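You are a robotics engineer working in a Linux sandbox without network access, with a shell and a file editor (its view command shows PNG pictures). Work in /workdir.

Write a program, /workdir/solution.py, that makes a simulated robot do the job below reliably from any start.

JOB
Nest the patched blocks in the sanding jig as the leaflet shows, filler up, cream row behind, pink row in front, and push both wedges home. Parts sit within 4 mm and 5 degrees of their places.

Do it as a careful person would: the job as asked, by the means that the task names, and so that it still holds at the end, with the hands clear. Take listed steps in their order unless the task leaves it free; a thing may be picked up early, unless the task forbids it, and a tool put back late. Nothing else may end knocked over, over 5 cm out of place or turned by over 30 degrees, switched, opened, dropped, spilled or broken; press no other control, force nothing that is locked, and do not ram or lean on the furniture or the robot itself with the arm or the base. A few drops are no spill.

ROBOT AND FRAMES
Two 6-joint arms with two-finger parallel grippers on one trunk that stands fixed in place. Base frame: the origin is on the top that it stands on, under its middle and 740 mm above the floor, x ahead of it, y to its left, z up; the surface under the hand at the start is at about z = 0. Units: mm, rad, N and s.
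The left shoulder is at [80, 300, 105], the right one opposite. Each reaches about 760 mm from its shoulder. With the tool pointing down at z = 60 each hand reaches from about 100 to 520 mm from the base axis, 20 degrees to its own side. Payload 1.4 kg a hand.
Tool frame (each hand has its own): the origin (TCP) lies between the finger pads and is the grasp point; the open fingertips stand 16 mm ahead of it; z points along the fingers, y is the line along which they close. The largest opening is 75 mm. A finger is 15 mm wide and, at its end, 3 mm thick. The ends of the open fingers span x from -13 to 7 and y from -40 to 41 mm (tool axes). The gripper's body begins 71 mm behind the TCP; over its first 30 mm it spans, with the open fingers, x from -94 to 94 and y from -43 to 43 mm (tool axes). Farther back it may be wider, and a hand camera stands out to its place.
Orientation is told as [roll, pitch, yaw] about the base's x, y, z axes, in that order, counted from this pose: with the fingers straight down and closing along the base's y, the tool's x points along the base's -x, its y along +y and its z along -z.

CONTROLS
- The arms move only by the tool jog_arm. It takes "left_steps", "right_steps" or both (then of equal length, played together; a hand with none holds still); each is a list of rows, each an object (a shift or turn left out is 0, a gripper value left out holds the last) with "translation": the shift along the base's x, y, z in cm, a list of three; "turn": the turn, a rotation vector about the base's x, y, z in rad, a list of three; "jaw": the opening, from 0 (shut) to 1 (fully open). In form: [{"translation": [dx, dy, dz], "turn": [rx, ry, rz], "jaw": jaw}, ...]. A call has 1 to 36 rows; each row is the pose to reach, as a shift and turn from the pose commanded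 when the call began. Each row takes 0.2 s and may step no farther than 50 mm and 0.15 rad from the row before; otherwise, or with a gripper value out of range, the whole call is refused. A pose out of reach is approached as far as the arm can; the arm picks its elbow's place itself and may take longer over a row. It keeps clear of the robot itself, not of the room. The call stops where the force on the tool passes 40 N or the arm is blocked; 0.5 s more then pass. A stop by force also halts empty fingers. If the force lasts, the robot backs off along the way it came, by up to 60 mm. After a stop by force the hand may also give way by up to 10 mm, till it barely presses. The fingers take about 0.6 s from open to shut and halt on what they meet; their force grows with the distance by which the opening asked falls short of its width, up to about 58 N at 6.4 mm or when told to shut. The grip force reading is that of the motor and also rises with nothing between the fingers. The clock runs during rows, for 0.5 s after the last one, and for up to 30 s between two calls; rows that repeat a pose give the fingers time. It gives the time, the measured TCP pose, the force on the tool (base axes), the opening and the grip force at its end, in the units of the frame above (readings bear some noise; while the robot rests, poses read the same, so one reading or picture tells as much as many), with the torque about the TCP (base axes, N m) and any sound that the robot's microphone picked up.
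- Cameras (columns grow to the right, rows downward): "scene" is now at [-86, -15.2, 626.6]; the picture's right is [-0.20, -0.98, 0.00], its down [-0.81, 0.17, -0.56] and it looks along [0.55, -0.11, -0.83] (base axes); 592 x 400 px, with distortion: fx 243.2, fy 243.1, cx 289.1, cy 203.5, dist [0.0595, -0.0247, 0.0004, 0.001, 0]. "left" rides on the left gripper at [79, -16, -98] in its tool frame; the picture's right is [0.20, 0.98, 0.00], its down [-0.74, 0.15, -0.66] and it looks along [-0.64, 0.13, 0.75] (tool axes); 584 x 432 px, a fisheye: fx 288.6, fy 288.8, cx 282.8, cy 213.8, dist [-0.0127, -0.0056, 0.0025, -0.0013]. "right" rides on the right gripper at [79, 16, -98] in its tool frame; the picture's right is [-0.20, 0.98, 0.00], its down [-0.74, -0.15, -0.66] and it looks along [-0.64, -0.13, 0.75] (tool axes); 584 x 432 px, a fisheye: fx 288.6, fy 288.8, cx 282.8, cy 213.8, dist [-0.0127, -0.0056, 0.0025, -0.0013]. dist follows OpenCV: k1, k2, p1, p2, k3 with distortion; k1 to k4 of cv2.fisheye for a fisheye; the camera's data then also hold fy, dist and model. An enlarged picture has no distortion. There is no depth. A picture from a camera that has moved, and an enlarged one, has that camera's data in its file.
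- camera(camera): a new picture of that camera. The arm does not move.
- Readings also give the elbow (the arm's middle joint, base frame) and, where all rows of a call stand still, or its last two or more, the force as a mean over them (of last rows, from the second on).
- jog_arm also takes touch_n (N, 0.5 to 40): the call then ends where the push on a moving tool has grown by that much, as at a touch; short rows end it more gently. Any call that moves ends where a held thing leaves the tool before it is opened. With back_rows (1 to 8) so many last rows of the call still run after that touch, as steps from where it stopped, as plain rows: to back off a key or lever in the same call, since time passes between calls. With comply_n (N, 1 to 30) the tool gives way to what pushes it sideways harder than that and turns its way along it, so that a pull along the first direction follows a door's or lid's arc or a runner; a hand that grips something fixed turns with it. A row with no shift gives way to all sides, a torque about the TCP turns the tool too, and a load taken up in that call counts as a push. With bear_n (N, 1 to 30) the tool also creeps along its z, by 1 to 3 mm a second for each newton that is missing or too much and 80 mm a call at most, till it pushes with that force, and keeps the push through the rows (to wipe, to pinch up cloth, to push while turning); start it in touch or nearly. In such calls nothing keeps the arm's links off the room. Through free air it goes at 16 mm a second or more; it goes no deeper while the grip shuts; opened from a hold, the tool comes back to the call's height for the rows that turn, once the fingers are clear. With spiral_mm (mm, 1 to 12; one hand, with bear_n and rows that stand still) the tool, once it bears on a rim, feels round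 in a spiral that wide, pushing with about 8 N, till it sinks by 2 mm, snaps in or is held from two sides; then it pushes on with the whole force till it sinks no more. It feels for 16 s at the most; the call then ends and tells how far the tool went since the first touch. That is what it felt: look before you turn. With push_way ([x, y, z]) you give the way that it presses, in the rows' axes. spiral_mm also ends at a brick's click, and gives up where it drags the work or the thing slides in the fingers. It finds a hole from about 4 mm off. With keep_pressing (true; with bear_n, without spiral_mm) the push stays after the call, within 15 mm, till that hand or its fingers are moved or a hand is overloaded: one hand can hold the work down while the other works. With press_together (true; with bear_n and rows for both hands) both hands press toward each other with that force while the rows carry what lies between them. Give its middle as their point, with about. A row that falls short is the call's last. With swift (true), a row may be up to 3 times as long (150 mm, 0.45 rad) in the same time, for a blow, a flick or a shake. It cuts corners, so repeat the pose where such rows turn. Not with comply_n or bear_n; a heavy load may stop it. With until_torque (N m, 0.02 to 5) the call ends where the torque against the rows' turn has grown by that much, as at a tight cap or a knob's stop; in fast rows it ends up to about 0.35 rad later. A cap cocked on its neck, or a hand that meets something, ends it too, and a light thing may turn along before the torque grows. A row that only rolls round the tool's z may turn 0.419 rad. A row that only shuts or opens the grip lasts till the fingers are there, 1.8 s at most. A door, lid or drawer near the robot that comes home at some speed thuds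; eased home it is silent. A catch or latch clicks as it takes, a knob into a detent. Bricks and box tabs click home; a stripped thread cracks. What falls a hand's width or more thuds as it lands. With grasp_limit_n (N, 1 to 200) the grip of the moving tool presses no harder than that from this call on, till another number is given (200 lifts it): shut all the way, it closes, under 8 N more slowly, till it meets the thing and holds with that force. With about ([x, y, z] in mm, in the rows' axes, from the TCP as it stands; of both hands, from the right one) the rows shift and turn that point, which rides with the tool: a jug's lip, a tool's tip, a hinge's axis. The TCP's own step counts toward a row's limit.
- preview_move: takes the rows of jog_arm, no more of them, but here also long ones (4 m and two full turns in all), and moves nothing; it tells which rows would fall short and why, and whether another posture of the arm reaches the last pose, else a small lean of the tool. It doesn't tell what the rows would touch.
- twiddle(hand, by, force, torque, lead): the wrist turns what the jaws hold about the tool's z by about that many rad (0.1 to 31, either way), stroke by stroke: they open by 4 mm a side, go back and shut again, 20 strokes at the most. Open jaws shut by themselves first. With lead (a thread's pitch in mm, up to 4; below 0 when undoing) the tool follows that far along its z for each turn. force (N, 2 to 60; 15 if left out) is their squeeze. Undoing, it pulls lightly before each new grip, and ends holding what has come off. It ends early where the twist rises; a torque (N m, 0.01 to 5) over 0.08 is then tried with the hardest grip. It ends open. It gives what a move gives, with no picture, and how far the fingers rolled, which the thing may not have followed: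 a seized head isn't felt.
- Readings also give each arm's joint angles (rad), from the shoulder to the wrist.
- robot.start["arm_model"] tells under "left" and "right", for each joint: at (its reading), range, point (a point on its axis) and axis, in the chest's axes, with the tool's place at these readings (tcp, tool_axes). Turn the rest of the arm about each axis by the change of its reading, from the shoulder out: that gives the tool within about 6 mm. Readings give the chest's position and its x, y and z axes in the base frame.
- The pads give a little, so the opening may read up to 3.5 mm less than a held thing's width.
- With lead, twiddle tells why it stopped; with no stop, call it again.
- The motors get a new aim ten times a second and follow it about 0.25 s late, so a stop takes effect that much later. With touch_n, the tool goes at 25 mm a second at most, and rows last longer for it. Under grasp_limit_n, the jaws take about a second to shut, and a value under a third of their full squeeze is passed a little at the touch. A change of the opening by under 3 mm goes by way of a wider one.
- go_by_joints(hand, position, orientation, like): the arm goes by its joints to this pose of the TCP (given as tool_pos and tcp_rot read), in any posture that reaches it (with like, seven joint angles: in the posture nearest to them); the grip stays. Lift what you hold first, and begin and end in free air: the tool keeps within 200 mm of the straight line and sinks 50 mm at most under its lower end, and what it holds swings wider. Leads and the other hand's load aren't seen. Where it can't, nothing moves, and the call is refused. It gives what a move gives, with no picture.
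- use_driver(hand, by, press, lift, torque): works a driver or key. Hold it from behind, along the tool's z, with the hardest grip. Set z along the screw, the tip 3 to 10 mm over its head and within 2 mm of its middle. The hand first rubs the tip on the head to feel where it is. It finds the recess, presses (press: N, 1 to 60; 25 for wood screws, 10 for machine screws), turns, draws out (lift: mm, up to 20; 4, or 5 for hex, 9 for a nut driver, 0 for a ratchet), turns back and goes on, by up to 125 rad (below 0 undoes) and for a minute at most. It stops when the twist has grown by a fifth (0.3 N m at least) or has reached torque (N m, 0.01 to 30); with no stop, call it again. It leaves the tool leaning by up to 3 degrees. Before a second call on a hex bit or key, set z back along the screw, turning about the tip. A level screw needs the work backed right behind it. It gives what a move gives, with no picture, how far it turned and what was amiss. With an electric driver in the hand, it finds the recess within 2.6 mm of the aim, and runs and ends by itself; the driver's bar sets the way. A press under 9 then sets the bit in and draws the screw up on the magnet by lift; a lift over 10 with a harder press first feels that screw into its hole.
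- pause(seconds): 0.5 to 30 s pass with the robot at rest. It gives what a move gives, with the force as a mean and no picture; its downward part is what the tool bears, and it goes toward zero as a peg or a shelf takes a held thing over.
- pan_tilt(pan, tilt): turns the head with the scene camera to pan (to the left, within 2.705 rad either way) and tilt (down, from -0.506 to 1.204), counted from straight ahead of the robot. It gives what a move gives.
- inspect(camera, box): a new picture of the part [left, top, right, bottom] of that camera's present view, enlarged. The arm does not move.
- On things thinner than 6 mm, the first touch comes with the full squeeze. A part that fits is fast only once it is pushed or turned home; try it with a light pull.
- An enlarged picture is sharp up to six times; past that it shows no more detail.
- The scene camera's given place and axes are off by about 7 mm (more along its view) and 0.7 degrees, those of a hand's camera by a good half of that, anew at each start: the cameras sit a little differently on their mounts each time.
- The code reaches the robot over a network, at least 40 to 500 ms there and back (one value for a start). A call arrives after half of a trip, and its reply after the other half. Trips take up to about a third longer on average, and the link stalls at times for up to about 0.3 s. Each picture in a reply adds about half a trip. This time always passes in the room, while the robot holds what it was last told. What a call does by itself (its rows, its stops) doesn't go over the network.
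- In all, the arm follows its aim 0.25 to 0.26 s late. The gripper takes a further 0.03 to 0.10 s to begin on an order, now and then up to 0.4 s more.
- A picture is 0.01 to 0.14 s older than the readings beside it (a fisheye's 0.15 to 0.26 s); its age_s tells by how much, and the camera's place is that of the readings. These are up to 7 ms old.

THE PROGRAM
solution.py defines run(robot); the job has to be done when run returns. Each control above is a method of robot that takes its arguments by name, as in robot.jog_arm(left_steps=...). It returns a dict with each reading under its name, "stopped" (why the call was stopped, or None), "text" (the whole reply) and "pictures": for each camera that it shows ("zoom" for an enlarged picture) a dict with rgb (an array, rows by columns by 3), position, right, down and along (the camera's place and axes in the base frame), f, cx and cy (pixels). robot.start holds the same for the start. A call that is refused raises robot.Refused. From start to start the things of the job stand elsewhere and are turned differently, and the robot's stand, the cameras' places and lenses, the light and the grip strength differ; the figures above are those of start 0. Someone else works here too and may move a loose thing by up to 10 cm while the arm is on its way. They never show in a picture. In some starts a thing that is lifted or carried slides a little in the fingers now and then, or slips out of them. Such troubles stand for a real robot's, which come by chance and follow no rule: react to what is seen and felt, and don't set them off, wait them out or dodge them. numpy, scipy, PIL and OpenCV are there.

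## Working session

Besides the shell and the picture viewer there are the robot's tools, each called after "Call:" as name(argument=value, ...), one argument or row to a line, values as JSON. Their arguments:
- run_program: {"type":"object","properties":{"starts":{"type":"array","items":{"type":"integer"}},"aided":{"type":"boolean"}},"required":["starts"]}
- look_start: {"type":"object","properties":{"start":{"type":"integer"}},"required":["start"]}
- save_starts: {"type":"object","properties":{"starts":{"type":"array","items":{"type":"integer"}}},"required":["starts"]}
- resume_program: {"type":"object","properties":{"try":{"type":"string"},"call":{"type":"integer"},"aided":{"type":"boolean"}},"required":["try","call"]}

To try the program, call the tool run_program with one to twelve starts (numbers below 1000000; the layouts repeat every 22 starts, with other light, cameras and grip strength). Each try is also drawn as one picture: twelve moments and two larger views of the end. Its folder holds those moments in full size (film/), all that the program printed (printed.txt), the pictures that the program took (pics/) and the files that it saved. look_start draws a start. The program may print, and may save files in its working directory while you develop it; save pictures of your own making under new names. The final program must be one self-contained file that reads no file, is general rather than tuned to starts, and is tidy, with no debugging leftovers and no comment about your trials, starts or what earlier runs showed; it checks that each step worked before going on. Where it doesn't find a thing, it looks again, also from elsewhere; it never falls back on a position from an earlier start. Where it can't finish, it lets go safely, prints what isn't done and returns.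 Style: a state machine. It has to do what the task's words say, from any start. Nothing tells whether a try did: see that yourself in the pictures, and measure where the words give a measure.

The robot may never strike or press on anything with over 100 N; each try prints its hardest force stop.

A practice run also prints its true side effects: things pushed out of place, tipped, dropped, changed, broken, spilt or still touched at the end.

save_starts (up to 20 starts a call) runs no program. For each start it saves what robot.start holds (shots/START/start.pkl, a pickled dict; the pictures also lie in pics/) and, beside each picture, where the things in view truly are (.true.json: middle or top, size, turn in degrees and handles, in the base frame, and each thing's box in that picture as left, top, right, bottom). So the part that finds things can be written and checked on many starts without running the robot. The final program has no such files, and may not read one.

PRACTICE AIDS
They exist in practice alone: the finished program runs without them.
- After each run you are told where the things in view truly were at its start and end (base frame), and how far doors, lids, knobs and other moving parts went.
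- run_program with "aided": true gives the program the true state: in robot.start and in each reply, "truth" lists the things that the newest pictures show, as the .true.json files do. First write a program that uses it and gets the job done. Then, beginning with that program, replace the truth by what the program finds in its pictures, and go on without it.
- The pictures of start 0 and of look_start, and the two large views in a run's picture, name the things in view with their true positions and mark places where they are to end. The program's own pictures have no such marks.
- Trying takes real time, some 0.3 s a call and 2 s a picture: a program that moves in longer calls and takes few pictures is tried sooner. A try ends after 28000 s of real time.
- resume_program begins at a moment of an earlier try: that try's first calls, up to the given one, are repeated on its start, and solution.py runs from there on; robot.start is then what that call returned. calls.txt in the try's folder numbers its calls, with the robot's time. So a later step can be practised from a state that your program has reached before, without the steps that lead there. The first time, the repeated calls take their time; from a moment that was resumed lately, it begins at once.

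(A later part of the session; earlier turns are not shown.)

```bash
cd /workdir && ls && wc -l src/* && cat build.py devhead.py && cat src/a_geom.py src/b_model.py
```

```text
back0.pkl
build.py
data0.py
devbase.py
devhead.py
dv.py
kin.py
kin0.py
lay
mont.py
old
pics
runs
shots
solution.py
src
start0
t0.py
t_back.py
t_back2.py
t_back3.py
t_canput.py
t_jig.py
t_kin.py
t_lag.py
t_lays.py
t_plan.py
t_probe.py
t_probe2.py
t_short.py
t_sv.py
t_top.py
v
vis0.py
  242 src/a_geom.py
  171 src/b_model.py
  229 src/c_view.py
  117 src/d_find.py
  246 src/e_arm.py
  273 src/f_scene.py
  373 src/g_plan.py
  295 src/h_job.py
   11 src/z_collect.py
   20 src/z_probe.py
 1977 total
"""python3 build.py dev|final [last module] -> solution.py"""
import sys,glob,re,os
def build(mode,extra=None):
    files=sorted(f for f in glob.glob('/workdir/src/[a-y]_*.py'))+([f'/workdir/src/{extra}.py'] if extra else [])
    out=[]
    for f in files:
        t=open(f).read();t=re.sub(r'^from [a-z]_\w+ import \*\n+','',t,flags=re.M)
        if mode=='final': t=re.sub(r'^.*#dev\n','',t,flags=re.M)
        out.append(t.strip('\n'))
    text='\n\n\n'.join(out)+'\n'
    if mode=='final': return (open('/workdir/src/head.txt').read() if os.path.exists('/workdir/src/head.txt') else '')+text
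    return open('/workdir/devhead.py').read()+text+'\n_main = run\ndef run(robot): _dev_run(robot, _main)\n'
if __name__=='__main__':
    t=build(*sys.argv[1:]);compile(t,'solution.py','exec');open('/workdir/solution.py','w').write(t);print(len(t.splitlines()),'lines')
import pickle as _pickle, time as _time, traceback as _tb
import numpy as np
U = np.array([1, 1, 1, 57.3, 57.3, 57.3])
np.set_printoptions(precision=2, suppress=True, linewidth=220)
_TRACE, _LOG = [], []
def xyw(p): return np.array([p[0, 3], p[1, 3], np.degrees(np.arctan2(p[1, 0], p[0, 0]))])
def trace(*a):
    _TRACE.append(f"[{len(_LOG) - 1}] " + " ".join(f"{x:.2f}" if isinstance(x, float) else str(x) for x in a))
    if _ECHO: _ECHO[0](_TRACE[-1])
_ECHO = []
def _strip(r):
    d = {k: v for k, v in r.items() if k != "pictures"}
    d["pictures"] = {c: {k: v for k, v in p.items() if k != "rgb"} for c, p in r.get("pictures", {}).items()}
    return d
class _Logged:
    def __init__(s, robot):
        s._r, s.start, s.Refused = robot, robot.start, robot.Refused
        _LOG.append(("start", {}, _strip(robot.start), _time.time(), _time.process_time()))
    def __getattr__(s, name):
        def call(**k):
            try: r = getattr(s._r, name)(**k)
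            except s.Refused as e:
                _LOG.append((name, k, {"refused": str(e), "pictures": {}}, _time.time(), _time.process_time())); raise
            _LOG.append((name, k, _strip(r), _time.time(), _time.process_time()))
            return r
        return call
def _dev_run(robot, main):
    try: main(_Logged(robot))
    except Exception: trace(_tb.format_exc()); print(_tb.format_exc()[-600:])
    finally:
        _pickle.dump(_LOG, open("log.pkl", "wb")); open("trace.txt", "w").write("\n".join(_TRACE) + "\n")
        print("calls", len(_LOG), "real", round(_time.time() - _LOG[0][3]), "cpu", round(_time.process_time() - _LOG[0][4]))
from functools import cache, cached_property

import cv2
import numpy as np
from scipy.optimize import linear_sum_assignment
from scipy.spatial import ConvexHull
from scipy.spatial.transform import Rotation

DEG = np.pi / 180


# ---------------------------------------------------------------- poses (4 x 4, mm)

def shift(x=0.0, y=0.0, z=0.0):
    pose = np.eye(4)
    pose[:3, 3] = x, y, z
    return pose


def turn(x=0.0, y=0.0, z=0.0):
    """The turn by the rotation vector (x, y, z)."""
    pose = np.eye(4)
    pose[:3, :3] = cv2.Rodrigues(np.array([x, y, z], float))[0]
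    return pose


def planar(x, y, yaw, z=0.0):
    return shift(x, y, z) @ turn(z=yaw)


def inverse(pose):
    back = np.eye(4)
    back[:3, :3] = pose[:3, :3].T
    back[:3, 3] = -pose[:3, :3].T @ pose[:3, 3]
    return back


def apply(pose, points):
    return np.asarray(points, float) @ pose[:3, :3].T + pose[:3, 3]


def swept(poses, points):
    """The points at each of many poses, all in one list."""
    poses = np.asarray(poses)
    return (points @ poses[:, :3, :3].transpose(0, 2, 1) + poses[:, None, :3, 3]).reshape(-1, 3)


def nudged(pose, step):
    """The pose shifted by step[:3] and turned about its own origin by step[3:] (outer axes)."""
    new = turn(*step[3:]) @ pose
    new[:3, 3] = pose[:3, 3] + step[:3]
    return new


def step_between(old, new):
    """The step that nudges old to new."""
    rotvec = Rotation.from_matrix(new[:3, :3] @ old[:3, :3].T).as_rotvec()
    return np.r_[new[:3, 3] - old[:3, 3], rotvec]


def apart(a, b):
    """The distance and the angle between two poses."""
    step = step_between(a, b)
    return np.linalg.norm(step[:3]), np.linalg.norm(step[3:])


def lever(offset):
    """Takes a body's step at one point to its step at a point that far off."""
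    matrix = np.eye(6)
    matrix[:3, 3:] = np.cross(np.eye(3), offset).T
    return matrix


def line(a, b, pitch):
    """Poses from a (left out) to b, at most pitch mm apart; a turn counts at 300 mm a radian."""
    step = step_between(a, b)
    count = int(max(np.linalg.norm(step[:3]), 300 * np.linalg.norm(step[3:])) / pitch) + 1
    return [nudged(a, step * (k + 1) / count) for k in range(count)]


def raised(pose, height):
    return shift(z=height) @ pose


def yaw_of(pose):
    return np.arctan2(pose[1, 0], pose[0, 0])


def tilt_of(pose):
    return np.arccos(np.clip(pose[2, 2], -1, 1))


def levelled(pose, z):
    return planar(pose[0, 3], pose[1, 3], yaw_of(pose), z)


def at_most(vector, length):
    return vector * min(1.0, length / max(np.linalg.norm(vector), 1e-9))


def spread(mm_xy, mm_z, deg_tilt, deg_yaw):
    """A covariance of pose steps."""
    return np.diag(np.square([mm_xy, mm_xy, mm_z, deg_tilt * DEG, deg_tilt * DEG, deg_yaw * DEG]) + 1e-12)


def draws(covariance, count):
    """Trial steps that cover a covariance, the first of them being none."""
    unit = np.random.default_rng(0).normal(size=(count, 6))
    unit[0] = 0
    return unit @ np.linalg.cholesky(covariance).T


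def lattice(*axes):
    """All combinations of the values on the axes, one to a row."""
    return np.stack(np.meshgrid(*axes, indexing="ij"), -1).reshape(-1, len(axes)).astype(float)


# ---------------------------------------------------------------- shapes

def box(x0, x1, y0, y1):
    return [(x0, y0), (x1, y0), (x1, y1), (x0, y1)]


def prism(outline, z0, z1):
    return np.array([[(x, y, z) for x, y in outline] for z in (z0, z1)], float)


class Shape:
    """Convex solids, each a lower and an upper ring of corners, with samples along their edges.

    Plain solids have no samples. Ovals (x, y, z, long radius, short radius, yaw) are marks on top.
    """

    def __init__(self, solids, plain=(), ovals=(), pitch=2.5):
        self.solids, self.pitch = list(solids) + list(plain), pitch
        self.faces = [np.unique(ConvexHull(s.reshape(-1, 3)).equations.round(6), axis=0)
                      for s in self.solids]
        self.corners = np.concatenate([s.reshape(-1, 3) for s in self.solids])
        self.low, self.high = self.corners.min(0), self.corners.max(0)
        self.height = self.high[2]
        self.radius = np.linalg.norm(self.corners, axis=1).max()
        rows = []
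        for k, solid in enumerate(solids):
            own = np.concatenate(list(self._edges(solid, pitch)))
            for faces in self.faces[:k] + self.faces[k + 1:len(solids)]:
                own = own[(own[:, :3] @ faces[:, :3].T + faces[:, 3]).max(1) > 0.7]
            rows.append(own)
        self.rim = np.concatenate(rows)[:, :3]
        for x, y, z, a, b, yaw in ovals:
            t = np.linspace(0, 2 * np.pi, int(2 * (a + b)), endpoint=False)[:, None]
            c, s, one = np.cos(t), np.sin(t), np.ones_like(t)
            rows.append(np.hstack([apply(planar(x, y, yaw, z), np.hstack([a * c, b * s, 0 * t])),
                                   apply(turn(z=yaw), np.hstack([-a * s, b * c, 0 * t])),
                                   one * [0, 0, 1, 0, 0, 1, 0.6]]))
        self.ovals = ovals
        rows = np.concatenate(rows)
        self.points = rows[:, :3]
        self.tangents = rows[:, 3:6] / np.linalg.norm(rows[:, 3:6], axis=1, keepdims=True)
        self.sides = rows[:, 6:12].reshape(-1, 2, 3)
        self.weights = rows[:, 12]

    @staticmethod
    def _edges(solid, pitch):
        low, high = solid
        count, middle = len(low), solid.mean((0, 1))

        def normal(a, b, on_face):
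            n = np.cross(a, b)
            return n / np.linalg.norm(n) * np.sign(n @ (on_face - middle))

        walls = [normal(high[(i + 1) % count] - low[i], high[i] - low[(i + 1) % count],
                        solid[:, [i, (i + 1) % count]].mean((0, 1))) for i in range(count)]
        foot, top = (normal(r[2] - r[0], r[3] - r[1], r.mean(0)) for r in solid)
        for i in range(count):
            j = (i + 1) % count
            for a, b, n1, n2, weight in ((high[i], high[j], top, walls[i], 1.0),
                                         (low[i], high[i], walls[i - 1], walls[i], 0.7),
                                         (low[i], low[j], foot, walls[i], 0.3)):
                n = max(1, int(np.linalg.norm(b - a) / pitch))
                at = a + (b - a) * ((np.arange(n) + 0.5) / n)[:, None]
                yield np.hstack([at, np.tile(np.r_[b - a, n1, n2, weight], (n, 1))])

    @cached_property
    def skin(self):
        """Points all over the solids' faces."""
        points = []
        for low, high in self.solids:
            lengths = np.linalg.norm([low[1] - low[0], low[3] - low[0], high[0] - low[0]], axis=1)
            shares = lattice(*[np.linspace(0, 1, int(length / max(self.pitch, 6)) + 2) for length in lengths])
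            a, b, c = shares[(shares % 1 == 0).any(1)].T[..., None]
            ring = (1 - c[:, None]) * low + c[:, None] * high
            near, far = (1 - a) * ring[:, 0] + a * ring[:, 1], (1 - a) * ring[:, 3] + a * ring[:, 2]
            points.append((1 - b) * near + b * far)
        return np.concatenate(points)

    def gap(self, points):
        """A lower bound of each point's distance from the shape; below 0 inside it."""
        return np.min([(points @ f[:, :3].T + f[:, 3]).max(-1) for f in self.faces], axis=0)

    def hides(self, eye, points):
        """Which points lie behind the shape as seen from the eye (all in the shape's frame)."""
        hidden = np.zeros(len(points), bool)
        for faces in self.faces:
            start = faces[:, :3] @ eye + faces[:, 3] + 0.2
            drop = start - (points @ faces[:, :3].T + faces[:, 3] + 0.2)
            cross = start / np.where(np.abs(drop) < 1e-9, 1e-9, drop)
            enter = np.where(drop > -1e-9, cross, 0).max(1)
            leave = np.where(drop <= -1e-9, cross, 1).min(1)
            hidden |= np.maximum(enter, 0) < np.minimum(leave, 1)
        return hidden


class Thing:
    def __init__(self, kind, shape, pose):
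        self.kind, self.shape, self.pose = kind, shape, pose

    def at(self, pose):
        return Thing(self.kind, self.shape, pose)

    def skin(self):
        return apply(self.pose, self.shape.skin)

    def gap(self, points):
        return self.shape.gap(apply(inverse(self.pose), points))

    def least_gap(self, points, limit):
        """The least distance of the points from the thing, if it is under the limit."""
        local = apply(inverse(self.pose), points)
        near = local[((local > self.shape.low - limit) & (local < self.shape.high + limit)).all(1)]
        return min(limit, self.shape.gap(near).min()) if len(near) else limit


def clearance(points, things, limit):
    """The least distance of the points from all the things, up to the limit."""
    points = points[np.argsort(points[:, 2])]
    low, high, least = points.min(0) - limit, points.max(0) + limit, limit
    for thing in things:
        corners = apply(thing.pose, thing.shape.corners)
        if (corners.max(0) > low).all() and (corners.min(0) < high).all():
            below = np.searchsorted(points[:, 2], corners[:, 2].max() + limit)
            least = min(least, thing.least_gap(points[:below], limit))
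    return least
from a_geom import *


# ---------------------------------------------------------------- the parts and the jig

FOOT = 1.0      # lower edges are eased, so they show this much above what they stand on
BOARD = 18.0    # top of the jig's board
FENCE = 32.0    # top of its fence, rails, teeth and cleats

BLOCK = Shape([prism([(-41.9, -17.9), (41.9, -17.9), (7, 17.9), (-7, 17.9)], FOOT, 31)],
              ovals=[(10.5, 3, 31, 3.9, 3.9, 0), (-13, -7, 31, 6.5, 4.5, 20 * DEG)])
BAR = Shape([prism(box(-171, 171, -10, 10), FOOT, 20)], pitch=3)
WEDGE = Shape([prism([(-50, 19), (-50, 7), (34, -7), (34, 19)], FOOT, 24), prism(box(34, 50, -19, 19), FOOT, 24)])
SHAPES = {"cream": BLOCK, "pink": BLOCK, "bar": BAR, "wedge": WEDGE}
NAMES = {"cream": "cream block", "pink": "pink block", "bar": "bar", "wedge": "wedge"}
COUNTS = {"cream": 6, "pink": 6, "bar": 2, "wedge": 2}


def jig_shape():
    """The origin lies on the table under the middle of the fence's face; x is back, y is left."""
    outlines = [box(0, 20, -190, 190), box(-107, 0, 172, 190), box(-107, 0, -190, -172)]
    for a, b in ((-2.3, -34), (-58.2, -90.1)):
        outlines += [[(a, 172), (a, 165), (b, 134.2), (b, 172)], [(a, -172), (a, -134.2), (b, -165.1), (b, -172)]]
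    for left, right in ((125, 65), (-45, -105)):
        outlines.append([(-158.2, left), (-127.5, left), (-137.5, right), (-158.2, right)])
    screws = [(10.3, y) for y in (-160, 0, 160)] + [(-148, y) for y in (112, 78, -58, -92)]
    return Shape([prism(outline, BOARD + FOOT, FENCE) for outline in outlines],
                 plain=[prism(box(-185, 24, -199, 199), 0, BOARD)],
                 ovals=[(x, y, FENCE, 4, 4, 0) for x, y in screws], pitch=3)


def leaflet_shape():
    """The origin lies in the middle of the card's foot."""
    def slab(depth):
        return np.array([prism(box(0, depth, -210, 210), 0, 0)[0], prism(box(135, 137, -210, 210), 265, 265)[0]])

    return Shape([slab(2)], plain=[slab(195)], pitch=8)


JIG, LEAFLET = jig_shape(), leaflet_shape()


class Place:
    """Where a part belongs in the jig's frame, where the hand lets go of it, and the way it is then pushed.

    The fingers hold the part aside of its middle, toward the jig's left, to stay off its neighbour.
    """

    def __init__(self, name, kind, x, y, yaw, offset=(0, 0), push=None, aside=0.0):
        self.name, self.kind, self.pose = name, kind, planar(x, y, yaw * DEG, BOARD)
        self.release, self.push, self.aside = shift(*offset) @ self.pose, push, aside * np.sign(yaw)


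def row_of(kind, x, order):
    """The blocks are laid from both ends and a little outward, which leaves the last one more room."""
    joints = [k + 1 if k < order[-1] else k - 6 if k > order[-1] else 0 for k in range(6)]
    return [Place(f"{kind} block {k + 1} from the left", kind, x, 124.25 - 49.7 * k, -90 if k % 2 else 90,
                  (0, 0.4 * joints[k]), aside=-3.5 * np.sign(joints[k]) * (abs(joints[k]) > 1)) for k in order]


MIDDLE_BAR = Place("middle bar", "bar", -46, 0, 90, (-1.5, 0))
FRONT_BAR = Place("front bar", "bar", -102, 0, 90, (-11, 0), push=(1, 0))
CREAM_ROW, PINK_ROW = row_of("cream", -18, (0, 1, 5, 4, 3, 2)), row_of("pink", -74, (5, 4, 0, 1, 2, 3))
WEDGES = [Place(f"{name} wedge", "wedge", -131, y, -90, (-9, -70), push=(0, 1))
          for name, y in (("left", 95), ("right", -75))]
PLACES = [MIDDLE_BAR] + CREAM_ROW + PINK_ROW + [FRONT_BAR] + WEDGES


# ---------------------------------------------------------------- the robot

SIDES = {"left": 1, "right": -1}
UPPER_ARM, FOREARM, CRANK, WRIST = 264.0, np.hypot(245, 60), np.arctan2(60, 245), 74.0
TCP_FROM_WRIST = np.array([44.0, 0.0, 166.25])
JOINT_LOW = np.array([-2.583, -1.536, 0.035, -1.536, 0.035, -2.059])
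JOINT_HIGH = np.array([3.019, 2.059, 3.054, 1.536, 3.107, 2.059])
DOWN = np.diag([-1.0, 1.0, -1.0, 1.0])
TIP = 16.0      # the fingertips stand this far ahead of the TCP
WIDEST = 75.0


def arm_base(side):
    return np.array([60.0, 300.0 * side, 0.0])


def arm_frames(side, q):
    """The frames after each of the six joints."""
    waist = shift(*arm_base(side)) @ turn(z=-side * q[0])
    shoulder = waist @ shift(20, 0, 105) @ turn(y=q[1])
    elbow = shoulder @ shift(z=UPPER_ARM) @ turn(y=q[2])
    pitch = elbow @ shift(-60, 0, 245) @ turn(y=q[3] - np.pi)
    yaw = pitch @ shift(z=-WRIST) @ turn(x=side * (q[4] - np.pi / 2))
    return waist, shoulder, elbow, pitch, yaw, yaw @ turn(z=side * q[5])


def joints_for(side, tools):
    """The joint angles for one or many tool poses; not a number where the arm is too short."""
    tools = np.asarray(tools)
    axes = tools[..., :3, :3] @ DOWN[:3, :3]
    wrist = tools[..., :3, 3] - tools[..., :3, :3] @ TCP_FROM_WRIST - arm_base(side)
    bearing = np.arctan2(wrist[..., 1], wrist[..., 0])
    c, s = np.cos(bearing)[..., None], np.sin(bearing)[..., None]
    ahead, across = c * axes[..., 0, :] + s * axes[..., 1, :], c * axes[..., 1, :] - s * axes[..., 0, :]
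    pitch = np.arctan2(ahead[..., 2], axes[..., 2, 2])
    out = np.hypot(wrist[..., 0], wrist[..., 1]) - 20 + WRIST * np.sin(pitch)
    up = wrist[..., 2] - 105 + WRIST * np.cos(pitch)
    cosine = (out ** 2 + up ** 2 - UPPER_ARM ** 2 - FOREARM ** 2) / (2 * UPPER_ARM * FOREARM)
    bend = np.arccos(np.where(np.abs(cosine) <= 1, cosine, np.nan))
    lift = np.arctan2(out, up) - np.arctan2(FOREARM * np.sin(bend), UPPER_ARM + FOREARM * np.cos(bend))
    return np.stack([-side * bearing, lift, bend + CRANK, pitch + np.pi - lift - bend - CRANK,
                     np.pi / 2 - side * np.arcsin(np.clip(across[..., 2], -1, 1)),
                     side * np.arctan2(across[..., 0], across[..., 1])], -1)


def room_in(q):
    """How far (rad) the joints stay from their limits and the elbow from straight; -1 out of reach."""
    room = np.minimum(np.minimum(q - JOINT_LOW, JOINT_HIGH - q).min(-1), (q[..., 2] - CRANK - 0.2) / 2)
    return np.nan_to_num(room, nan=-1.0)


def polar(side, tool):
    """A tool pose as bearing, radius and height from the arm's base, twist, and two parts of lean."""
    x, y, z = tool[:3, 3] - arm_base(side)
    axes = turn(z=-np.arctan2(y, x)) @ tool @ DOWN
    twist = np.arctan2(axes[1, 0] - axes[0, 1], axes[0, 0] + axes[1, 1])
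    return np.r_[np.arctan2(y, x), np.hypot(x, y), z, twist, step_between(np.eye(4), turn(z=-twist) @ axes)[3:5]]


def from_polar(side, place):
    bearing, radius, z, twist, *lean = place
    return shift(*arm_base(side)) @ turn(z=bearing) @ shift(radius, 0, z) @ turn(z=twist) @ turn(*lean) @ DOWN


def finger_shape(sign):
    sections = [(5.9, -5.05, 0.1, 2.87, 16), (6, -17.5, 0.07, 5.32, 2.05),
                (6.2, -29.8, 0.9, 7.6, -11.5), (6.4, -54.65, 2.56, 18.96, -39.3)]
    rings = [[(near, sign * outer, z), (near, sign * inner, z), (far, sign * inner, z),
              (0.6 * far + 0.4 * near, sign * outer, z)] for near, far, inner, outer, z in sections]
    carriage = prism(box(-55, 7, sign * 1, sign * 27), -62, -38)
    shape = Shape([np.array([root, end]) for end, root in zip(rings, rings[1:])], plain=[carriage], pitch=2)
    shape.weights = np.where(shape.points[:, 2] > -36, 1.0, 0.0)
    return shape


def boxes(*bounds):
    return Shape([prism(box(*bound[:4]), *bound[4:]) for bound in bounds], pitch=20)


FINGERS = {sign: finger_shape(sign) for sign in (1, -1)}
PALM = boxes((-94, 12, -50, 50, -170, -60))
CAMERA_CASE = boxes((10, 98, -43, 43, -130, -71))
LINKS = [boxes((-38, 48, -38, 38, 0, 135)),
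         boxes((-33, 33, -36, 36, -30, 190), (-42, 42, -48, 48, 190, 303)),
         boxes((-95, 35, -44, 44, -38, 100), (-95, -25, -40, 40, 100, 275)),
         boxes((-40, 40, -42, 42, -108, 33))]
MAST = boxes((-66, 66, -66, 66, 0, 55), (-55, 62, -58, 58, 55, 600))     # with the room that the arms leave it
STAND = [Thing("mast", MAST, shift(-60))] + [
    Thing("plinth", boxes((-42, 42, -105, 105, 0, 8)), shift(*arm_base(side))) for side in (1, -1)]
TABLE = Thing("table", boxes((-1000, 1200, -1200, 1200, -200, 0)), np.eye(4))
WALL = boxes((325, 600, -1000, 1000, 0, 900))       # in the jig's frame


def fingers_of(tool, opening):
    return [Thing("finger", FINGERS[sign], tool @ shift(y=sign * opening / 2)) for sign in (1, -1)]


def hand_of(tool, opening):
    return fingers_of(tool, opening) + [Thing("palm", PALM, tool), Thing("camera", CAMERA_CASE, tool)]


def links_of(side, q):
    return [Thing("link", shape, frame) for shape, frame in zip(LINKS, arm_frames(side, q))]
```

```bash
cd /workdir && cat src/c_view.py src/d_find.py
```

```text
from b_model import *


# ---------------------------------------------------------------- pictures and edge fitting

class View:
    """One picture with its lens, the camera's believed pose and a mask of what is of no use."""

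    def __init__(self, picture, pose=None):
        self.rgb = np.ascontiguousarray(picture["rgb"])
        self.focal = np.array([picture["f"], picture.get("fy", picture["f"])], float)
        self.centre = np.array([picture["cx"], picture["cy"]], float)
        self.model, self.dist = picture.get("model"), picture.get("dist")
        self.told = np.eye(4)
        axes = np.array([picture["right"], picture["down"], picture["along"]], float).T
        self.told[:3, :3] = Rotation.from_matrix(axes).as_matrix()
        self.told[:3, 3] = picture["position"]
        self.pose = self.told if pose is None else pose
        self.smooth = cv2.GaussianBlur(self.rgb.astype(np.float32), (0, 0), 0.6)
        self.masked = np.zeros(self.rgb.shape[:2], np.uint8)
        if self.model == "fisheye":
            rim = cv2.morphologyEx((self.rgb.max(2) < 12).astype(np.uint8), cv2.MORPH_OPEN, np.ones((15, 15)))
            self.masked = cv2.dilate(rim, np.ones((13, 13)))
        self.masked[:2] = self.masked[-2:] = self.masked[:, :2] = self.masked[:, -2:] = 1

    def project(self, points):
        local = (points - self.pose[:3, 3]) @ self.pose[:3, :3]
        k = self.dist
        if self.model == "fisheye":
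            r = np.hypot(local[..., 0], local[..., 1]) + 1e-9
            t = np.minimum(np.arctan2(r, local[..., 2]), 1.6)
            s = t * t
            flat = local[..., :2] * (t * (1 + s * (k[0] + s * (k[1] + s * (k[2] + s * k[3])))) / r)[..., None]
        else:
            flat = local[..., :2] / np.maximum(local[..., 2:], 1e-3)
            if self.model == "radial":
                x, y = flat[..., 0], flat[..., 1]
                s = np.minimum(x * x + y * y, 2.6)
                gain = 1 + s * (k[0] + s * (k[1] + s * k[4]))
                flat = np.stack([x * gain + 2 * k[2] * x * y + k[3] * (s + 2 * x * x),
                                 y * gain + 2 * k[3] * x * y + k[2] * (s + 2 * y * y)], -1)
        return np.clip(flat * self.focal + self.centre, -9999, 9999)

    def usable(self, pixels):
        rows, cols = self.masked.shape
        at = np.rint(pixels).astype(int)
        return self.masked[np.clip(at[..., 1], 0, rows - 1), np.clip(at[..., 0], 0, cols - 1)] == 0

    def colours(self, pixels):
        """The picture's colours at an n x m array of pixels."""
        at = pixels.astype(np.float32)
        return cv2.remap(self.smooth, at[..., 0], at[..., 1], cv2.INTER_LINEAR, borderMode=cv2.BORDER_REPLICATE)

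    def cover(self, things):
        """The pixels that the things take up."""
        cover = np.zeros_like(self.masked)
        shares = np.linspace(0, 1, 9)[:, None, None, None]
        for thing in things:
            for solid in thing.shape.solids:
                corners = apply(thing.pose, solid.reshape(-1, 3))
                points = (corners + shares * (corners[:, None] - corners)).reshape(-1, 3)
                points = points[(points - self.pose[:3, 3]) @ self.pose[:3, 2] > 10]
                if len(points):
                    cv2.fillConvexPoly(cover, cv2.convexHull(np.rint(self.project(points)).astype(np.int32)), 1)
        return cover

    def mask_out(self, things, margin=3):
        self.masked |= cv2.dilate(self.cover(things), np.ones((2 * margin + 1,) * 2))

    def shows(self, points, things):
        """Which points are in the picture and not behind one of the things."""
        eye, seen = self.pose[:3, 3], self.usable(self.project(points))
        for thing in things:
            rays, to = points[seen] - eye, thing.pose[:3, 3] - eye
            share = np.clip(rays @ to / (rays * rays).sum(1), 0, 1)
            near = np.flatnonzero(seen)[np.linalg.norm(to - rays * share[:, None], axis=1) < thing.shape.radius]
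            if len(near):
                back = inverse(thing.pose)
                seen[near] = ~thing.shape.hides(apply(back, eye), apply(back, points[near]))
        return seen

    def edges(self, things, others=(), outline_only=False):
        """The edge samples of the things that show: points, tangents, weights, whose they are."""
        columns = []
        for k, thing in enumerate(things):
            shape = thing.shape
            sight = apply(inverse(thing.pose), self.pose[:3, 3]) - shape.points
            facing = np.einsum("nij,nj->ni", shape.sides, sight) / np.linalg.norm(sight, axis=1)[:, None]
            most, least = facing.max(1), facing.min(1)
            keep = (most > 0.12) & (shape.weights > 0) & ((least < 0) | (least > (2 if outline_only else 0.08)))
            columns.append((apply(thing.pose, shape.points[keep]), shape.tangents[keep] @ thing.pose[:3, :3].T,
                            shape.weights[keep], np.full(keep.sum(), k)))
        columns = [np.concatenate(column) for column in zip(*columns)]
        seen = self.shows(columns[0], list(things) + [other for other in others if other not in things])
        return [column[seen] for column in columns]

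    def trace(self, points, tangents):
        """Where edge samples lie in the picture, their normals there, and how much each counts."""
        pixels = self.project(points)
        along = self.project(points + 0.2 * tangents) - pixels
        length = np.linalg.norm(along, axis=1) + 1e-9
        return pixels, along[:, ::-1] * [-1, 1] / length[:, None], np.minimum(1, length / 0.15) * self.usable(pixels)

    def contrast(self, pixels, normals, reach, step=0.5):
        """Colour contrast across each edge sample, at offsets of up to reach pixels."""
        offsets = np.arange(-reach - 2 * step, reach + 2.01 * step, step)
        across = pixels[:, None] + normals[:, None] * offsets[:, None]
        along = normals[:, None, ::-1] * [-1, 1]
        profile = sum(self.colours(across + k * along) for k in (-1.2, 0, 1.2)) / 3
        change = profile[:, 2:] - profile[:, :-2]
        grey = change.mean(2, keepdims=True)
        return offsets[1:-1], np.sqrt(3 * grey[..., 0] ** 2 + 4 * ((change - grey) ** 2).sum(2))

    def find_edges(self, pixels, normals, reach):
        """Offset and strength of the best edge near each sample."""
        offsets, strength = self.contrast(pixels, normals, reach)
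        inner = strength[:, 1:-1]
        peak = (inner >= strength[:, :-2]) & (inner > strength[:, 2:])
        merit = peak * np.sqrt(inner) * np.exp(-0.9 * (offsets[1:-1] / reach) ** 2)
        rows, k = np.arange(len(pixels)), merit.argmax(1) + 1
        a, b, c = strength[rows, k - 1], strength[rows, k], strength[rows, k + 1]
        found = offsets[k] + 0.5 * np.clip(0.5 * (a - c) / np.minimum(a - 2 * b + c, -1e-6), -1, 1)
        return found, b * peak.any(1)

    def slopes(self, points, pixels, normals, about):
        """How each sample moves along its normal per step of its body about the given point."""
        grad = np.stack([((self.project(points + 0.05 * axis) - pixels) * normals).sum(1) / 0.05
                         for axis in np.eye(3)], 1)
        return np.hstack([grad, np.cross(points - about, grad)])

    def support(self, things, others=(), outline_only=False):
        """For each thing, the weight of its edges that the picture bears out and of all that show."""
        points, tangents, weights, whose = self.edges(things, others, outline_only)
        if not len(points):
            return np.zeros((2, len(things)))
        pixels, normals, counts = self.trace(points, tangents)
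        found, strength = self.find_edges(pixels, normals, 2.5)
        borne = (np.abs(found) < 1.2) & (strength > 5)
        return np.array([np.bincount(whose, weights * counts * share, len(things)) for share in (borne, 1)])


def agreement(views, things, others=(), outline_only=False):
    """The share of the things' visible edges that the views bear out, and their weight."""
    borne, shown = sum(view.support(things, others, outline_only) for view in views).sum(1)
    return borne / max(shown, 1e-6), shown


EDGE_NOISE = 1.2


def edge_equations(view, points, tangents, weights, about, reach):
    """Slopes, offsets and weights of the edge samples as they are found in the view."""
    if not len(points):
        return np.zeros((0, 6)), np.zeros(0), np.zeros(0)
    pixels, normals, counts = view.trace(points, tangents)
    found, strength = view.find_edges(pixels, normals, reach)
    return view.slopes(points, pixels, normals, about), found, weights * counts * np.clip((strength - 3) / 12, 0, 1)


def refine(pose, prior, covariance, equations, reaches):
    """Robust fit of a pose to edges. equations(pose, reach, afresh) searches them in each round."""
    stiffness = np.linalg.inv(covariance)
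    for k, reach in enumerate(reaches):
        rows = equations(pose, reach, k in (0, len(reaches) - 2))
        slopes, found, weights = (np.concatenate(column) for column in zip(*rows))
        off, step = step_between(prior, pose), np.zeros(6)
        for softness in (0.6, 0.3, 0.2):
            trust = weights / (1 + ((found - slopes @ step) / (softness * reach)) ** 2) ** 2 / EDGE_NOISE ** 2
            normal = slopes.T @ (slopes * trust[:, None]) + stiffness
            step = np.linalg.solve(normal, slopes.T @ (trust * found) - stiffness @ off)
        pose = nudged(pose, step)
    return pose, np.linalg.inv(normal)


def fit_thing(views, thing, others, covariance, reaches=(5, 3, 2, 2), prior=None):
    """Move the thing to where the views show it. Returns the covariance of its pose."""
    samples = {}

    def equations(pose, reach, afresh):
        thing.pose = pose
        for view in views if afresh else ():
            points, tangents, weights, _ = view.edges([thing], others)
            samples[view] = apply(inverse(pose), points), tangents @ pose[:3, :3], weights
        return [edge_equations(view, apply(pose, points), tangents @ pose[:3, :3].T, weights, pose[:3, 3], reach)
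                for view, (points, tangents, weights) in samples.items()]

    thing.pose, left = refine(thing.pose, thing.pose if prior is None else prior, covariance, equations, reaches)
    return left


def fit_camera(views, things, others, covariance, reaches=(5, 3, 2, 2), prior=None, outline_only=False):
    """Move the camera that took all the views to where they fit the things (one list for each view)."""
    samples = {}

    def equations(pose, reach, afresh):
        for view, own in zip(views, things):
            view.pose = pose
            if afresh:
                samples[view] = view.edges(own, others, outline_only)[:3]
        rows = [edge_equations(view, *samples[view], pose[:3, 3], reach) for view in views]
        return [(-slopes, found, weights) for slopes, found, weights in rows]

    start = views[0].pose
    pose, left = refine(start, start if prior is None else prior, covariance, equations, reaches)
    for view in views:
        view.pose = pose
    return left


def best_steps(view, things, others, about, steps, count=1, blur=1.5, outline_only=False):
    """Of many trial steps of the things about a point, those that lay most edges on contrast."""
    points, tangents, weights, _ = view.edges(things, others, outline_only)
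    if len(points) < 5:
        return np.zeros((1, 6))
    some = slice(None, None, 1 + len(points) // 400)
    pixels, normals, counts = view.trace(points[some], tangents[some])
    moves = view.slopes(points[some], pixels, normals, about).astype(np.float32) @ steps.T.astype(np.float32)
    reach = min(70, int(np.abs(moves).max()) + 2)
    offsets, strength = view.contrast(pixels, normals, reach, step=1.0)
    strength = np.sqrt(np.clip(strength - 4, 0, 50)).astype(np.float32)
    strength *= view.usable(pixels[:, None] + normals[:, None] * offsets[:, None])
    strength = cv2.GaussianBlur(strength, (int(blur * 3) * 2 + 1, 1), blur)
    at = np.clip(np.rint(moves - offsets[0]).astype(np.int32), 0, len(offsets) - 1)
    scores = (weights[some] * counts) @ np.take_along_axis(strength, at, 1)
    chosen = []
    while len(chosen) < count and scores.max() >= 0:
        chosen.append(scores.argmax())
        scores[np.abs(moves - moves[:, chosen[-1:]]).mean(0) < 2 * blur] = -1
    return steps[chosen]
from c_view import *


# ---------------------------------------------------------------- finding things

# Tones are log(red / green), log(green / blue) and log(green), each less that of the table.
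TONES = {BLOCK: ((-0.17, -0.12, 0.15), (0.2, 0.13, 1.5)), BAR: ((0.17, 0.07, -0.8), (0.45, 0.35, 0.1)),
         WEDGE: ((0.55, -0.5, -3.0), (4.0, 1.0, 0.2)), JIG: ((0.08, 0.16, -0.2), (0.32, 0.5, 0.7))}
TONE_SLACK = np.array([0.08, 0.08, 0.25])
LYING = spread(3, 0.001, 0.001, 4)


def tones_of(rgb):
    red, green, blue = np.moveaxis(np.log(rgb + 4.0), -1, 0)
    return np.stack([red - green, green - blue, green], -1)


def likeness(tones, shape):
    low, high = TONES[shape]
    return np.clip(1 - np.maximum(low - tones, tones - high) / TONE_SLACK, 0, 1).prod(-1)


class Area:
    """A level rectangle, given by a frame and its bounds in that frame."""

    def __init__(self, frame, x, y):
        self.frame, self.x, self.y = frame, x, y

    def grid(self, pitch, z):
        x, y = np.meshgrid(np.arange(*self.x, pitch), np.arange(*self.y, pitch))
        return apply(self.frame, np.stack([x, y, np.full(x.shape, z)], -1))


def note_table_tone(view, area, things):
    """Gives the view the tone of the bare table in it."""
    pixels = view.project(area.grid(8, 0)).reshape(-1, 2)
    pixels = np.rint(pixels[view.usable(pixels)]).astype(int)
    bare = pixels[view.cover(things)[pixels[:, 1], pixels[:, 0]] == 0]
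    samples = view.smooth[bare[:, 1], bare[:, 0]] if len(bare) > 20 else view.smooth.reshape(-1, 3)
    view.table = np.median(tones_of(samples), axis=0)


def top_face(shape, pitch):
    """Samples of the shape's top: along its outline, their directions, and inside it."""
    on_top = (shape.points[:, 2] > shape.height - 0.1) & (shape.weights == 1)
    some = slice(None, None, 1 + on_top.sum() // 70)
    tangents = shape.tangents[on_top][some]
    inside = lattice(np.arange(shape.low[0], shape.high[0], pitch), np.arange(shape.low[1], shape.high[1], pitch),
                     [shape.height])
    inside = inside[shape.gap(inside - [0, 0, 3]) < -2.5]
    for x, y, _, radius, _, _ in shape.ovals:
        inside = inside[np.hypot(inside[:, 0] - x, inside[:, 1] - y) > radius + 1.5]
    inside = inside[np.random.default_rng(0).permutation(len(inside))[:30]]
    return shape.points[on_top][some], np.arctan2(tangents[:, 1], tangents[:, 0]), inside


def plan_of(views, shape, ground):
    """The views laid on a plane: how much each spot is an edge in 18 directions, and of the shape's tone."""
    total = np.zeros(ground.shape[:2] + (4,), np.float32)
    for view in views:
        pixels = view.project(ground)
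        valid = cv2.erode(view.usable(pixels).astype(np.uint8), np.ones((3, 3))).astype(np.float32)
        tones = (tones_of(view.colours(pixels)) - view.table).astype(np.float32)
        gx, gy = (cv2.Sobel(tones, -1, *order, scale=1 / 8) * np.float32([2.5, 2.5, 1]) for order in ((1, 0), (0, 1)))
        norm = (gx * gx + gy * gy).sum(2) + 0.04 ** 2
        layers = (gy * gy - gx * gx).sum(2) / norm, -2 * (gx * gy).sum(2) / norm, likeness(tones, shape), valid
        total += np.dstack(layers) * valid[..., None]
    unseen = total[..., 3] == 0
    cosine, sine, tone = np.moveaxis(total[..., :3] / np.maximum(total[..., 3:], 1), -1, 0)
    edges = [np.clip((cosine * np.cos(a) + sine * np.sin(a) - 0.4) / 0.5, 0, 1) for a in np.arange(18) * 20 * DEG]
    return ([np.where(unseen, 0.3, cv2.GaussianBlur(edge, (0, 0), 0.7)).astype(np.float32) for edge in edges],
            np.where(unseen, 0.3, tone).astype(np.float32))


def candidates(views, shape, area, floor, count, pitch=2.0):
    """The likeliest poses of the shape, lying on the given floor within the area."""
    ground = area.grid(pitch, floor + shape.height)
    edges, tone = plan_of(views, shape, ground)
    outline, directions, inside = top_face(shape, 3)
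    rows, cols = tone.shape
    pad = int(shape.radius / pitch) + 2
    edges, tone = [np.pad(edge, pad) for edge in edges], np.pad(tone, pad)

    def mean_over(maps, points, yaw):
        total = np.zeros((rows, cols), np.float32)
        for layer, (x, y) in zip(maps, np.rint(apply(turn(z=yaw), points)[:, :2] / pitch).astype(int) + pad):
            total += layer[y:y + rows, x:x + cols]
        return total / len(points)

    best, best_yaw = np.zeros((2, rows, cols), np.float32)
    for yaw in np.arange(0, np.pi if shape is BAR else 2 * np.pi, 1.8 * pitch / shape.radius):
        bins = np.rint((directions + yaw) / (10 * DEG)).astype(int) % 18
        score = mean_over([edges[k] for k in bins], outline, yaw) * mean_over([tone] * len(inside), inside, yaw)
        best_yaw[score > best] = yaw
        np.maximum(best, score, out=best)
    poses = []
    while len(poses) < count and best.max() > 0.12:
        row, col = np.unravel_index(best.argmax(), best.shape)
        poses.append(planar(*ground[row, col, :2], best_yaw[row, col] + yaw_of(area.frame), floor))
        taken = (120, 8) if shape is BAR else (14, 14)
        cv2.ellipse(best, (int(col), int(row)), [int(radius / pitch) for radius in taken],
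                    float(best_yaw[row, col] / DEG), 0, 360, 0, -1)
    return poses


def top_tones(views, thing, others):
    """The tones at those spots on the thing's top that the views show."""
    points = apply(thing.pose, top_face(thing.shape, 3)[2])
    tones = [tones_of(view.colours(view.project(points)[None])[0])[view.shows(points, others)] - view.table
             for view in views]
    return np.concatenate(tones)


def in_sight(views, thing):
    """The views that have a fair part of the thing in them."""
    points = apply(thing.pose, thing.shape.rim[::5])
    return [view for view in views if view.usable(view.project(points)).mean() > 0.15]
```

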